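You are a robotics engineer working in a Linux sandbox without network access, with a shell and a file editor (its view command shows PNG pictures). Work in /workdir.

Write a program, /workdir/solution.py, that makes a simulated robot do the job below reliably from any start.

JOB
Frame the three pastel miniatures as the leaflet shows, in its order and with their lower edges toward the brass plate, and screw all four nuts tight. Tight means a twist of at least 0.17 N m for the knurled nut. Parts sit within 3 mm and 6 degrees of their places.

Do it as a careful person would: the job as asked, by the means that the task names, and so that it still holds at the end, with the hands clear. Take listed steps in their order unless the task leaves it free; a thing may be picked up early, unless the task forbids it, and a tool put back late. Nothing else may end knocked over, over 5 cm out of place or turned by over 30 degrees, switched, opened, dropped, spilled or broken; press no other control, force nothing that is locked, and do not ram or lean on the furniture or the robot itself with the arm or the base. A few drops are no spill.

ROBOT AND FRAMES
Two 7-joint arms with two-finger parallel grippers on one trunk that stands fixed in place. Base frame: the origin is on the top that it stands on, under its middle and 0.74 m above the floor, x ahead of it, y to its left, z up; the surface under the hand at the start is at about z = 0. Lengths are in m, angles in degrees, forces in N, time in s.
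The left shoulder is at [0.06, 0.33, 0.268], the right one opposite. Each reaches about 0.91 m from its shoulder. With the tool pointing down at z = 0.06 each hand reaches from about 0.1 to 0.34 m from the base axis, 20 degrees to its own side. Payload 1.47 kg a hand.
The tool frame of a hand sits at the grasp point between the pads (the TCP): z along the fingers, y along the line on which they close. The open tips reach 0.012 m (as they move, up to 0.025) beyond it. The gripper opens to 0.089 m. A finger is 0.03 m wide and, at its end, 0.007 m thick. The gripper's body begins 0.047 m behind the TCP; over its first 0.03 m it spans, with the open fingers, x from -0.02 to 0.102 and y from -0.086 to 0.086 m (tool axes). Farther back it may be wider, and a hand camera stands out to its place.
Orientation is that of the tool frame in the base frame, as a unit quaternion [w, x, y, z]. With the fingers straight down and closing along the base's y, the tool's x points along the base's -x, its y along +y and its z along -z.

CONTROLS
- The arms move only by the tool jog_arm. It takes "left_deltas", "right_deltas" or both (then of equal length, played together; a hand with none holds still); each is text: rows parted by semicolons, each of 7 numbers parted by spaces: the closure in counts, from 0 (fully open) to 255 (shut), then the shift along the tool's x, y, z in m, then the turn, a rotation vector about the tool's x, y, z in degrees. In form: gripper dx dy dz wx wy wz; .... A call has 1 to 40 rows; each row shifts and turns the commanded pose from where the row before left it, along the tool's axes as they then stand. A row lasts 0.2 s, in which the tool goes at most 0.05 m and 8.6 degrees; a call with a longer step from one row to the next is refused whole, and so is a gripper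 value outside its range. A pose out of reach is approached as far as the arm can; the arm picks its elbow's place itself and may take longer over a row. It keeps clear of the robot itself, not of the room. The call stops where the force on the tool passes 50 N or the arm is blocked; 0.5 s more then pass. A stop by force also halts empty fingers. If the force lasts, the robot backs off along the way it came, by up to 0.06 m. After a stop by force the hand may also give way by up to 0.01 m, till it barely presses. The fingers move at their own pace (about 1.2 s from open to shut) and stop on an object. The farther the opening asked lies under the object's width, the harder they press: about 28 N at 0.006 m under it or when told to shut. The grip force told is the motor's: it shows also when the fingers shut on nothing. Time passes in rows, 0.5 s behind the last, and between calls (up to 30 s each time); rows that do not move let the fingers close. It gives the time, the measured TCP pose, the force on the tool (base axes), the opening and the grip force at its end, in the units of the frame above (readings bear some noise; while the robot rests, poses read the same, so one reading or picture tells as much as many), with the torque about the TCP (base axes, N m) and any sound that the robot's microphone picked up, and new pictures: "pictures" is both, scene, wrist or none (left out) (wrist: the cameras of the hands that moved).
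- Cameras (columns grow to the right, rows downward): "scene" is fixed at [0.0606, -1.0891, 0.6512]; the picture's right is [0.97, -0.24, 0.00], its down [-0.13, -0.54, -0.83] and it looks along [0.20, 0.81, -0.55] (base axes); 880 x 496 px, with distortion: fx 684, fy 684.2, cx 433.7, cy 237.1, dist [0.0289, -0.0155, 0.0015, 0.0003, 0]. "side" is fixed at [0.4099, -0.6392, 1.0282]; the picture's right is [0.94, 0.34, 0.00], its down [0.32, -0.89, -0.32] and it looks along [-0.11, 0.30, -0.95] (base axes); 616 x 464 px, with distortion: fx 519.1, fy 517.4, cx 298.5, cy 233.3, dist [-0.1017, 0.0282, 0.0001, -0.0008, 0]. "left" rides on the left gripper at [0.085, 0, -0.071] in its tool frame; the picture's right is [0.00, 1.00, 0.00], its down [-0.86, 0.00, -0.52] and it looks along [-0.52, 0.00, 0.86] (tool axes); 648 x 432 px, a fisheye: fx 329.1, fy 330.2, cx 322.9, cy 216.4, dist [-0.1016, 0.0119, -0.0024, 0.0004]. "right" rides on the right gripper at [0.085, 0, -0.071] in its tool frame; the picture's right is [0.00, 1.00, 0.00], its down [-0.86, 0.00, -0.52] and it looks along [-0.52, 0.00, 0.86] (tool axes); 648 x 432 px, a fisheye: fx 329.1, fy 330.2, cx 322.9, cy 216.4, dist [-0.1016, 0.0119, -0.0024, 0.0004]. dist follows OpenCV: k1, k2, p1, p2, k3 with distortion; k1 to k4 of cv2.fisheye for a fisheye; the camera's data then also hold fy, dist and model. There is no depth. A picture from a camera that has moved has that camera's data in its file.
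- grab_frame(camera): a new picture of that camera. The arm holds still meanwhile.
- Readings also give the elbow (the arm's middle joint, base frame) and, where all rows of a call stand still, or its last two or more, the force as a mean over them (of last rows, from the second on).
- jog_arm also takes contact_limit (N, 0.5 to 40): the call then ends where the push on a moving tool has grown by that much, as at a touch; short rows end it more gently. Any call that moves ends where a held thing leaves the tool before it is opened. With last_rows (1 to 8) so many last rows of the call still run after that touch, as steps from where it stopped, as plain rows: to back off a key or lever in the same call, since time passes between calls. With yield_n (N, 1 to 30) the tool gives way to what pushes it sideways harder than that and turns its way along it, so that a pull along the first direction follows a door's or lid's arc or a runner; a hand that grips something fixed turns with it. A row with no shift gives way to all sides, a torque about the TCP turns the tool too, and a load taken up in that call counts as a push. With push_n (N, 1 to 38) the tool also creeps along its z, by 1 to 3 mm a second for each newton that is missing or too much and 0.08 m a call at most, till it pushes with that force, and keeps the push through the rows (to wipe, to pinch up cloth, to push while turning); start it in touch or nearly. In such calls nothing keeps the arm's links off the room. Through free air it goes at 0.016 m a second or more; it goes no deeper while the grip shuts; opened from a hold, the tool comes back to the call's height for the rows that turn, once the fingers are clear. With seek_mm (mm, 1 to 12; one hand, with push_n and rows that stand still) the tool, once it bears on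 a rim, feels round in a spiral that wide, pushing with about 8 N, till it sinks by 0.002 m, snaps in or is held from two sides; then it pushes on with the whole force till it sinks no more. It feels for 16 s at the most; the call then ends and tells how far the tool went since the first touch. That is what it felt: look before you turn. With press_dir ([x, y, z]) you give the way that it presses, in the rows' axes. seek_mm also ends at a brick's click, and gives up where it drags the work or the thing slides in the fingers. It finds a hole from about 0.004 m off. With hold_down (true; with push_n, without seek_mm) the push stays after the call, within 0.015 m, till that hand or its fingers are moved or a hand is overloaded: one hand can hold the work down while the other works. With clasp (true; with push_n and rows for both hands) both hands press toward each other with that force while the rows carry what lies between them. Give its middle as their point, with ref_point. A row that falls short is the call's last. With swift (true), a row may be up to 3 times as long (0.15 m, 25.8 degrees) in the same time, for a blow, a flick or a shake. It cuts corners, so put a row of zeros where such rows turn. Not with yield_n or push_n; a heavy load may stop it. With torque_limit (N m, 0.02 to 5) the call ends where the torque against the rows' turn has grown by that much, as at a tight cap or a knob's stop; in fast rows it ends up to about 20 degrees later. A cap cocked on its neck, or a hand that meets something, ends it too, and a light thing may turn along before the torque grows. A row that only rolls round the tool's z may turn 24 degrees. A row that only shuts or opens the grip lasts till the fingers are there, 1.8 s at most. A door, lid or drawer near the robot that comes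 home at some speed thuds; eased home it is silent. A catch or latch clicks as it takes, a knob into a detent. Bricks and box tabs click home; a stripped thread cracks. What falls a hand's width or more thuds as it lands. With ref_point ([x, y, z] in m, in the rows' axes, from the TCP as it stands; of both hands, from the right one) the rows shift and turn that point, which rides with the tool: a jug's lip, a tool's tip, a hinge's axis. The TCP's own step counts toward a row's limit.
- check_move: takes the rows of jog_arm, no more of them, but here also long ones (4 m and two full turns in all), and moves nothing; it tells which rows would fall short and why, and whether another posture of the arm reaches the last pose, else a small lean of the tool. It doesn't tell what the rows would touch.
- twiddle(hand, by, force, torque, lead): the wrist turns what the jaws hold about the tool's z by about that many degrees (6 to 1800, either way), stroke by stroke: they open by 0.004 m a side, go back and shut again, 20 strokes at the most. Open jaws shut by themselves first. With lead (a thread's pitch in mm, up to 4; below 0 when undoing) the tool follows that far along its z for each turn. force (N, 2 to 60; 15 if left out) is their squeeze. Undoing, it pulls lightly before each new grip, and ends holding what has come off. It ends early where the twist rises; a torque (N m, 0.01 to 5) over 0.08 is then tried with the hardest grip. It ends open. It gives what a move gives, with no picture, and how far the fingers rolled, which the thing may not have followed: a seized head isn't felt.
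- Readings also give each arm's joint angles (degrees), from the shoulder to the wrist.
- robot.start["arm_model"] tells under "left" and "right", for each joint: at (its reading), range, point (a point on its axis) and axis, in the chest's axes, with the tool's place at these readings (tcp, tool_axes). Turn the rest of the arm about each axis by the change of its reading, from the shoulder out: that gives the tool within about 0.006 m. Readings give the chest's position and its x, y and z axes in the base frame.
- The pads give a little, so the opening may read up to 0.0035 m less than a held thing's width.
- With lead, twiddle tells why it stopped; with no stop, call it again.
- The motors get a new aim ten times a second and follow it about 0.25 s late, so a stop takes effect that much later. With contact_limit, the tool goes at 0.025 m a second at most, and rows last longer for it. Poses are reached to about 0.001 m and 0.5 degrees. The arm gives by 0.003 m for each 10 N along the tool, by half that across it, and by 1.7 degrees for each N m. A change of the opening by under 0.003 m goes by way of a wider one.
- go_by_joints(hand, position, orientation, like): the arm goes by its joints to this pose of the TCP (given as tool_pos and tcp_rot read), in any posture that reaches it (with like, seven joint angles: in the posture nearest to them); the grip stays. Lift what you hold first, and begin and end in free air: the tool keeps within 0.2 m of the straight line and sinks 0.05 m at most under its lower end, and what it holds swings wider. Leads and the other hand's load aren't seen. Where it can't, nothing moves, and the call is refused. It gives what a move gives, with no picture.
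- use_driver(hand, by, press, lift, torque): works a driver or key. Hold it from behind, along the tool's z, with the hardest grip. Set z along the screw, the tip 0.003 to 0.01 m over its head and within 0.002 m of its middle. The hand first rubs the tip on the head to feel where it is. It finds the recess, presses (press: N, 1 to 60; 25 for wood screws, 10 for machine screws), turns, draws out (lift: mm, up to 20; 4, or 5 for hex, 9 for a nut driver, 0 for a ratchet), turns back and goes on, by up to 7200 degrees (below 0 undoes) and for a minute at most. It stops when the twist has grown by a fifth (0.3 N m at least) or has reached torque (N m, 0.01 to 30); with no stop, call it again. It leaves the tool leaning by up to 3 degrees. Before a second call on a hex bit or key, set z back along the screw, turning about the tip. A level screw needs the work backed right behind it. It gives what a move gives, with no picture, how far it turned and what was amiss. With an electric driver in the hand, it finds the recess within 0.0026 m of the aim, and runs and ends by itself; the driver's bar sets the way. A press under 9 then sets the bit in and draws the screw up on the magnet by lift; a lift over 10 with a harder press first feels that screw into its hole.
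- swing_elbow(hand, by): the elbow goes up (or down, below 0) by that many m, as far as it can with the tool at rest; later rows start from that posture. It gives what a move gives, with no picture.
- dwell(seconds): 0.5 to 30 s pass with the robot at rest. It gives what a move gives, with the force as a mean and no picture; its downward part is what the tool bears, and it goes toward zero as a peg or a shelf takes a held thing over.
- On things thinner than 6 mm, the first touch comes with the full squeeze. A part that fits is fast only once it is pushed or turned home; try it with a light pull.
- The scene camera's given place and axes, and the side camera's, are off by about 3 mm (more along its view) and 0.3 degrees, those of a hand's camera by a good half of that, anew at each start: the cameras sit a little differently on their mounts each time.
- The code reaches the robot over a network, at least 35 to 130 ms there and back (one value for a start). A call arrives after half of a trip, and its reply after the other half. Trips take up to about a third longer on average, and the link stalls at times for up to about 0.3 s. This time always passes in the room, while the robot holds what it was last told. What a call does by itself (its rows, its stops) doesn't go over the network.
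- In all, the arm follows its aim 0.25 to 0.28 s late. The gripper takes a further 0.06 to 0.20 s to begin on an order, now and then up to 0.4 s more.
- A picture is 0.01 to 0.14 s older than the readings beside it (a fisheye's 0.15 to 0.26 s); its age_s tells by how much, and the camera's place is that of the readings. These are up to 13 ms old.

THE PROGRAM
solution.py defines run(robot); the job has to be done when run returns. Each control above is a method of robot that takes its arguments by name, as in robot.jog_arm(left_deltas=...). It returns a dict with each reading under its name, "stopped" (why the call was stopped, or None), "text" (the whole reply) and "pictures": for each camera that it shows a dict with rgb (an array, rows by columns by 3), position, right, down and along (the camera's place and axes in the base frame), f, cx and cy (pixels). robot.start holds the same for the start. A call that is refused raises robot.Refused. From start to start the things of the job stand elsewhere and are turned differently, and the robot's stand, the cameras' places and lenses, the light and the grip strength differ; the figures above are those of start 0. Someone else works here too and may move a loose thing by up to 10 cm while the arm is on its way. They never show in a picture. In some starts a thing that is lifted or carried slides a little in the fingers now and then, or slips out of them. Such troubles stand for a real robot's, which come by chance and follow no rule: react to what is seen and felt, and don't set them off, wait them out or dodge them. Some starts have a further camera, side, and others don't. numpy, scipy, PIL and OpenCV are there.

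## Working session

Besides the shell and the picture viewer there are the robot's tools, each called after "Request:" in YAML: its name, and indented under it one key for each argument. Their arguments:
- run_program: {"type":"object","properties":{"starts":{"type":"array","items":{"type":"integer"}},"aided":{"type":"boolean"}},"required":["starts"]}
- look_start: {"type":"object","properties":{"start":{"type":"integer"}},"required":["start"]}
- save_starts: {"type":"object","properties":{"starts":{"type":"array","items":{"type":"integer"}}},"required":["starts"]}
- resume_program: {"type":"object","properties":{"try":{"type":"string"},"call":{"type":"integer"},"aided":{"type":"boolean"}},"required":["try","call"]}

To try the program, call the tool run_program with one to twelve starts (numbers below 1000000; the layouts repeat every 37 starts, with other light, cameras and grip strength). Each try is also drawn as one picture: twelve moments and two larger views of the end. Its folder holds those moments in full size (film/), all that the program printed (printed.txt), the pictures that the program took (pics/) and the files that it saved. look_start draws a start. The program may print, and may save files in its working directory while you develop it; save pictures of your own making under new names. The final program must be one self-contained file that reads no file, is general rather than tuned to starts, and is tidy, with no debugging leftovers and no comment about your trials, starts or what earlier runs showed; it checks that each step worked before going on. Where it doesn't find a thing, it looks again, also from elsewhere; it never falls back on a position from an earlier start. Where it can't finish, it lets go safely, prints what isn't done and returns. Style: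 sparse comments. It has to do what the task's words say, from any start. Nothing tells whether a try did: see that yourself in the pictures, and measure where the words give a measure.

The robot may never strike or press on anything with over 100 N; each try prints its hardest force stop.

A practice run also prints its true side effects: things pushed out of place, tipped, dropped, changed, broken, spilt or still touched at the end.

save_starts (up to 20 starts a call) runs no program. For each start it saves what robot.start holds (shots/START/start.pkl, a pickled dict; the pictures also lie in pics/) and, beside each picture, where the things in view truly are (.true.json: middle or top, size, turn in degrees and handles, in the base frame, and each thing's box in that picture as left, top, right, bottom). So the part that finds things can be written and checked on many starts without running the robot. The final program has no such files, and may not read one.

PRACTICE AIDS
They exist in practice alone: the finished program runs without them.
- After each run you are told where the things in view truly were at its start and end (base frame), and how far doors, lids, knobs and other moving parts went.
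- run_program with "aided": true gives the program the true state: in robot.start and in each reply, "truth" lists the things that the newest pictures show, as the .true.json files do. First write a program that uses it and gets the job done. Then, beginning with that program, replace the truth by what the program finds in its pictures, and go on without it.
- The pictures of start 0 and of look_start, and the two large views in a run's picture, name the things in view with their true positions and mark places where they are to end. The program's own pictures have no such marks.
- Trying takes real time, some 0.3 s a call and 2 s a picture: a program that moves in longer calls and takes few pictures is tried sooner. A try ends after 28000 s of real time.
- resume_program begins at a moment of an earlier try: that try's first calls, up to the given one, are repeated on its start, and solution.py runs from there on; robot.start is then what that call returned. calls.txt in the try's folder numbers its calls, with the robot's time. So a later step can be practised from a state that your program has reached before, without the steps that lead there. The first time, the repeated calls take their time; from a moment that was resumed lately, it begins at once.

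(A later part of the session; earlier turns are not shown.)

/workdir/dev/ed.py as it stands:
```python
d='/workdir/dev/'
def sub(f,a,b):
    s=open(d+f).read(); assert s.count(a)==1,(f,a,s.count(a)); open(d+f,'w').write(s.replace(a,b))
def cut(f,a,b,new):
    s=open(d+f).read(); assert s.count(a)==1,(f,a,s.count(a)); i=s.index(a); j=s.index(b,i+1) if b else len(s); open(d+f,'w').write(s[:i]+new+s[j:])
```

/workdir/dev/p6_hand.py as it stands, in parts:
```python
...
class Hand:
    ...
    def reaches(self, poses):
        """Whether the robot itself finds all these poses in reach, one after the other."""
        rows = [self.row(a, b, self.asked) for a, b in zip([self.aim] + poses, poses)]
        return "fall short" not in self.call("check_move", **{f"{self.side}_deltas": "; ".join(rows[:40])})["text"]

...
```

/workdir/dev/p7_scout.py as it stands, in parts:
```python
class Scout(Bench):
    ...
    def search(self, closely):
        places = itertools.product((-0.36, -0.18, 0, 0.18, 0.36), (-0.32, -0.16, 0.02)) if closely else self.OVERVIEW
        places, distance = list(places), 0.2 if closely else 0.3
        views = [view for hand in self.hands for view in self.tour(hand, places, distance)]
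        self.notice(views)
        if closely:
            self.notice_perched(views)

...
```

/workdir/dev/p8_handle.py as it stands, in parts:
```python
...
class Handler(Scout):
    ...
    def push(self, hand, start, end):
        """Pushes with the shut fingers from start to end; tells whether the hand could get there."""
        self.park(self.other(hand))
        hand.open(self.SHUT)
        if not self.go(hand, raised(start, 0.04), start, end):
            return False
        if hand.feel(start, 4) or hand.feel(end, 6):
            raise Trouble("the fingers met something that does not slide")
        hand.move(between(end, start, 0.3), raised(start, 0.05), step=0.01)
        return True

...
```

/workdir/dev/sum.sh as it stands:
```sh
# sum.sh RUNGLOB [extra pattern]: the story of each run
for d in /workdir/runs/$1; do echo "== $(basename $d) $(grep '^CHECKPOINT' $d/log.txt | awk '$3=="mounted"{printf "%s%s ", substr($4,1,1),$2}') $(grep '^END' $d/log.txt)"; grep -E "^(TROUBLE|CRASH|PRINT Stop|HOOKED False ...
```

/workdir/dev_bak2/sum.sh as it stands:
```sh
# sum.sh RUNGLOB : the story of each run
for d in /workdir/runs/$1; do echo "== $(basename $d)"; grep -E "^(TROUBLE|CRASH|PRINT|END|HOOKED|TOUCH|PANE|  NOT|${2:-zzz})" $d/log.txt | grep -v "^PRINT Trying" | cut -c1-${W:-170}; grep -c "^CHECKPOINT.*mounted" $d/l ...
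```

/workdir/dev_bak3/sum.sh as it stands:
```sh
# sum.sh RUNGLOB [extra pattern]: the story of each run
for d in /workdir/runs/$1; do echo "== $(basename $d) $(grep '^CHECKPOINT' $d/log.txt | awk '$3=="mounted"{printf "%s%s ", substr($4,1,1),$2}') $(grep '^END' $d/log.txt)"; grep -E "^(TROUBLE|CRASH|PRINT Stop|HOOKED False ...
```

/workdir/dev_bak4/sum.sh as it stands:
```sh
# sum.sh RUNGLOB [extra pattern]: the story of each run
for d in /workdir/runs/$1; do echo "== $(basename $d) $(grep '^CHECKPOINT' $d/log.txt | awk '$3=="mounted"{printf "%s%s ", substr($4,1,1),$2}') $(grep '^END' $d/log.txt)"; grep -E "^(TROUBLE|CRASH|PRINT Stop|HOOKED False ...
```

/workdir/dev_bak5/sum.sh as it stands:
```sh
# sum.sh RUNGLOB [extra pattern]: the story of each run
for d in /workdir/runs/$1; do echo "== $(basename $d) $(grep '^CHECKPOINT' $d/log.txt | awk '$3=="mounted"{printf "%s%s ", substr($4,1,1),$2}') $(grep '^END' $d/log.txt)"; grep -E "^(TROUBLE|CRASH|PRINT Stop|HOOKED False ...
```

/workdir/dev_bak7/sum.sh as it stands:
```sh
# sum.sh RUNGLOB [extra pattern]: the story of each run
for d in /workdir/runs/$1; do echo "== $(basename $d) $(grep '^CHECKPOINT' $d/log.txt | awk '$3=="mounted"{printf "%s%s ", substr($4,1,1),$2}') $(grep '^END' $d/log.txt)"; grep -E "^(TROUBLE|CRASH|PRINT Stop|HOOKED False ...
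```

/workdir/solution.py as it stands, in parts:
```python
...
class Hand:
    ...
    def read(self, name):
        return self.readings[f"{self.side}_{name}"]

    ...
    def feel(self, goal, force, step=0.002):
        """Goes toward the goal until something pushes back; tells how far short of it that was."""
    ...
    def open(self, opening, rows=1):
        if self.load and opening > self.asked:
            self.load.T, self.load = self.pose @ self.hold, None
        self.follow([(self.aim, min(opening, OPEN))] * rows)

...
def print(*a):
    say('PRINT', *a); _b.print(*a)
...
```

Request:
run_program:
  starts: [96,99,102,104,105,108]
  aided: true

```text
start 96: the program ran to its end; ended at 1928 s after 1061 calls; force stops 0; side effects: none; picture: runs/043_start96/film.png
truly, at the start (base frame, m): sunset miniature middle [0.284, -0.09, 0.016], turned 103.0 degrees; birch miniature middle [0.265, -0.2, 0.016], turned -32.0 degrees; moonlight miniature middle [0.25, -0.36, 0.016], turned -79.0 degrees; spacer bar middle [0.457, -0.458, 0.017], turned -81.0 degrees; spacer bar middle [0.277, -0.501, 0.017], turned -145.0 degrees; acrylic pane middle [0.373, 0.025, 0.04], turned 0.0 degrees; knurled nut middle [0.337, -0.37, 0.018], turned 162.0 degrees; knurled nut middle [0.225, -0.287, 0.018], turned 112.0 degrees; knurled nut middle [0.203, -0.594, 0.008], turned -12.0 degrees; knurled nut middle [0.162, -0.534, 0.008], turned 7.0 degrees; frame back middle [0.428, -0.25, 0.03], turned -90.0 degrees; leaflet middle [0.645, -0.235, 0.133], turned -91.0 degrees; framing work board middle [0.373, -0.25, 0.019], turned -90.0 degrees
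truly, at the end (base frame, m): sunset miniature middle [0.431, -0.18, 0.028], turned -90.0 degrees; birch miniature middle [0.431, -0.251, 0.028], turned -90.0 degrees; moonlight miniature middle [0.431, -0.323, 0.028], turned -90.0 degrees; spacer bar middle [0.427, -0.37, 0.032], turned 90.0 degrees; spacer bar middle [0.426, -0.133, 0.032], turned 90.0 degrees; acrylic pane middle [0.427, -0.251, 0.04], turned -89.0 degrees; knurled nut middle [0.381, -0.133, 0.055], turned 35.0 degrees; knurled nut middle [0.471, -0.132, 0.055], turned 105.0 degrees; knurled nut middle [0.383, -0.371, 0.055], turned 171.0 degrees; knurled nut middle [0.473, -0.37, 0.055], turned 168.0 degrees
Trying again: the nut is not where it was seen.
Trying again: the fingers met something that does not slide.
Trying again: the fingers met something that does not slide.
Trying again: the fingers met something that does not slide.
Trying again: the fingers met something that does not slide.
Trying again: the bar had to be pushed into the open.

start 99: the program ran to its end; ended at 1233 s after 717 calls; force stops 0; side effects: none; picture: runs/043_start99/film.png
truly, at the start (base frame, m): sunset miniature middle [0.194, -0.428, 0.011], turned -158.0 degrees; birch miniature middle [0.267, -0.069, 0.016], turned 178.0 degrees; moonlight miniature middle [0.392, -0.56, 0.016], turned -170.0 degrees; spacer bar middle [0.337, -0.469, 0.017], turned -69.0 degrees; spacer bar middle [0.231, -0.584, 0.017], turned -105.0 degrees; acrylic pane middle [0.373, 0.025, 0.04], turned 0.0 degrees; knurled nut middle [0.166, -0.518, 0.008], turned 140.0 degrees; knurled nut middle [0.285, -0.268, 0.018], turned -148.0 degrees; knurled nut middle [0.455, -0.51, 0.018], turned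 -17.0 degrees; knurled nut middle [0.324, -0.585, 0.018], turned 179.0 degrees; frame back middle [0.428, -0.25, 0.03], turned -90.0 degrees; framing work board middle [0.373, -0.25, 0.019], turned -90.0 degrees; leaflet middle [0.638, -0.25, 0.133], turned -90.0 degrees
truly, at the end (base frame, m): sunset miniature middle [0.434, -0.178, 0.029], turned -90.0 degrees; birch miniature middle [0.432, -0.25, 0.028], turned -90.0 degrees; moonlight miniature middle [0.431, -0.323, 0.028], turned -90.0 degrees; spacer bar middle [0.427, -0.132, 0.032], turned 90.0 degrees; spacer bar middle [0.428, -0.369, 0.032], turned 90.0 degrees; acrylic pane middle [0.428, -0.25, 0.04], turned -90.0 degrees; knurled nut middle [0.383, -0.37, 0.055], turned 36.0 degrees; knurled nut middle [0.472, -0.132, 0.055], turned 113.0 degrees; knurled nut middle [0.382, -0.132, 0.055], turned 144.0 degrees; knurled nut middle [0.473, -0.37, 0.055], turned -21.0 degrees
Trying again: the nut had to be pushed into the open.
Trying again: the nut slipped out of the fingers.
Trying again: the nut is not where it was seen.

start 102: the program ran to its end; ended at 1132 s after 663 calls; force stops 0; side effects: none; picture: runs/043_start102/film.png
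truly, at the start (base frame, m): sunset miniature middle [0.511, -0.387, 0.016], turned -45.0 degrees; birch miniature middle [0.322, -0.226, 0.016], turned -40.0 degrees; moonlight miniature middle [0.548, -0.521, 0.015], turned 9.0 degrees; spacer bar middle [0.786, -0.339, 0.017], turned 129.0 degrees; spacer bar middle [0.77, -0.466, 0.017], turned 126.0 degrees; acrylic pane middle [0.317, -0.072, 0.04], turned 45.0 degrees; knurled nut middle [0.365, -0.272, 0.018], turned 42.0 degrees; knurled nut middle [0.763, -0.548, 0.018], turned 32.0 degrees; knurled nut middle [0.65, -0.351, 0.018], turned 55.0 degrees; knurled nut middle [0.433, -0.434, 0.008], turned 166.0 degrees; frame back middle [0.55, -0.228, 0.03], turned -45.0 degrees; leaflet middle [0.683, -0.066, 0.133], turned -45.0 degrees; framing work board middle [0.511, -0.267, 0.019], turned -45.0 degrees
truly, at the end (base frame, m): sunset miniature middle [0.502, -0.177, 0.029], turned -44.0 degrees; birch miniature middle [0.553, -0.227, 0.029], turned -45.0 degrees; moonlight miniature middle [0.602, -0.276, 0.028], turned -45.0 degrees; spacer bar middle [0.463, -0.145, 0.032], turned 135.0 degrees; spacer bar middle [0.633, -0.311, 0.032], turned -44.0 degrees; acrylic pane middle [0.548, -0.228, 0.04], turned -44.0 degrees; knurled nut middle [0.431, -0.176, 0.055], turned -158.0 degrees; knurled nut middle [0.6, -0.343, 0.055], turned -164.0 degrees; knurled nut middle [0.495, -0.112, 0.055], turned -167.0 degrees; knurled nut middle [0.664, -0.279, 0.055], turned -34.0 degrees
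Trying again: the nut needs another grip.
Trying again: the nut needs another grip.

start 104: the program ran to its end; ended at 1795 s after 941 calls; force stops 0; side effects: none; picture: runs/043_start104/film.png
truly, at the start (base frame, m): sunset miniature middle [0.382, -0.438, 0.016], turned -87.0 degrees; birch miniature middle [0.23, -0.072, 0.016], turned -94.0 degrees; moonlight miniature middle [0.167, -0.219, 0.006], turned 111.0 degrees; spacer bar middle [0.501, -0.483, 0.017], turned 17.0 degrees; spacer bar middle [0.388, -0.578, 0.017], turned -4.0 degrees; acrylic pane middle [0.373, 0.025, 0.04], turned 0.0 degrees; knurled nut middle [0.204, -0.443, 0.008], turned -157.0 degrees; knurled nut middle [0.193, -0.292, 0.008], turned -145.0 degrees; knurled nut middle [0.19, -0.51, 0.008], turned 45.0 degrees; knurled nut middle [0.261, -0.392, 0.018], turned 0.0 degrees; frame back middle [0.428, -0.25, 0.03], turned -90.0 degrees; framing work board middle [0.373, -0.25, 0.019], turned -90.0 degrees; leaflet middle [0.645, -0.272, 0.133], turned -88.0 degrees
truly, at the end (base frame, m): sunset miniature middle [0.431, -0.179, 0.028], turned -90.0 degrees; birch miniature middle [0.43, -0.25, 0.028], turned -91.0 degrees; moonlight miniature middle [0.43, -0.323, 0.028], turned -90.0 degrees; spacer bar middle [0.427, -0.132, 0.032], turned -90.0 degrees; spacer bar middle [0.425, -0.369, 0.032], turned 89.0 degrees; acrylic pane middle [0.427, -0.249, 0.04], turned -90.0 degrees; knurled nut middle [0.471, -0.369, 0.055], turned 170.0 degrees; knurled nut middle [0.381, -0.369, 0.055], turned 104.0 degrees; knurled nut middle [0.472, -0.131, 0.055], turned -155.0 degrees; knurled nut middle [0.382, -0.131, 0.055], turned 102.0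 degrees
Trying again: the sunset is not where it was seen.
Trying again: the fingers met something that does not slide.
Trying again: the fingers met something that does not slide.
Trying again: the fingers met something that does not slide.
Trying again: the nut had to be pushed into the open.
Trying again: the fingers met something that does not slide.

start 105: the program ran to its end; ended at 1007 s after 586 calls; force stops 0; side effects: none; picture: runs/043_start105/film.png
truly, at the start (base frame, m): sunset miniature middle [0.353, -0.439, 0.006], turned 101.0 degrees; birch miniature middle [0.46, -0.595, 0.006], turned -155.0 degrees; moonlight miniature middle [0.67, -0.409, 0.016], turned 28.0 degrees; spacer bar middle [0.62, -0.604, 0.015], turned 133.0 degrees; spacer bar middle [0.775, -0.489, 0.017], turned 77.0 degrees; acrylic pane middle [0.317, -0.072, 0.04], turned 45.0 degrees; knurled nut middle [0.781, -0.349, 0.018], turned 72.0 degrees; knurled nut middle [0.541, -0.343, 0.018], turned 59.0 degrees; knurled nut middle [0.359, -0.312, 0.018], turned 44.0 degrees; knurled nut middle [0.733, -0.546, 0.018], turned 20.0 degrees; frame back middle [0.55, -0.228, 0.03], turned -45.0 degrees; leaflet middle [0.698, -0.079, 0.133], turned -45.0 degrees; framing work board middle [0.511, -0.267, 0.019], turned -45.0 degrees
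truly, at the end (base frame, m): sunset miniature middle [0.502, -0.175, 0.028], turned -45.0 degrees; birch miniature middle [0.553, -0.226, 0.028], turned -46.0 degrees; moonlight miniature middle [0.603, -0.277, 0.028], turned -45.0 degrees; spacer bar middle [0.634, -0.314, 0.032], turned -45.0 degrees; spacer bar middle [0.466, -0.145, 0.032], turned 135.0 degrees; acrylic pane middle [0.55, -0.229, 0.04], turned -46.0 degrees; knurled nut middle [0.666, -0.282, 0.055], turned -77.0 degrees; knurled nut middle [0.434, -0.176, 0.055], turned -165.0 degrees; knurled nut middle [0.602, -0.345, 0.055], turned -157.0 degrees; knurled nut middle [0.498, -0.113, 0.055], turned 180.0 degrees
Trying again: the nut had to be pushed into the open.

start 108: the program ran to its end; ended at 1183 s after 678 calls; force stops 0; side effects: none; picture: runs/043_start108/film.png
truly, at the start (base frame, m): sunset miniature middle [0.318, -0.258, 0.016], turned 177.0 degrees; birch miniature middle [0.251, -0.133, 0.016], turned -57.0 degrees; moonlight miniature middle [0.189, -0.244, 0.011], turned -17.0 degrees; spacer bar middle [0.379, -0.518, 0.017], turned 180.0 degrees; spacer bar middle [0.466, -0.528, 0.017], turned -146.0 degrees; acrylic pane middle [0.373, 0.075, 0.04], turned 0.0 degrees; knurled nut middle [0.183, -0.504, 0.008], turned 107.0 degrees; knurled nut middle [0.238, -0.378, 0.018], turned -107.0 degrees; knurled nut middle [0.294, -0.435, 0.018], turned 16.0 degrees; knurled nut middle [0.299, -0.537, 0.018], turned -79.0 degrees; leaflet middle [0.641, -0.218, 0.133], turned -88.0 degrees; frame back middle [0.428, -0.2, 0.03], turned -90.0 degrees; framing work board middle [0.373, -0.2, 0.019], turned -90.0 degrees
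truly, at the end (base frame, m): sunset miniature middle [0.431, -0.129, 0.028], turned -90.0 degrees; birch miniature middle [0.431, -0.201, 0.028], turned -90.0 degrees; moonlight miniature middle [0.432, -0.272, 0.028], turned -90.0 degrees; spacer bar middle [0.426, -0.081, 0.032], turned 91.0 degrees; spacer bar middle [0.427, -0.319, 0.032], turned 90.0 degrees; acrylic pane middle [0.427, -0.2, 0.04], turned -89.0 degrees; knurled nut middle [0.383, -0.32, 0.055], turned -52.0 degrees; knurled nut middle [0.381, -0.082, 0.055], turned 146.0 degrees; knurled nut middle [0.471, -0.081, 0.055], turned 171.0 degrees; knurled nut middle [0.473, -0.319, 0.055], turned 81.0 degrees
Trying again: the moonlight cannot be made out in the fingers.
Trying again: the nut is not where it was seen.
```

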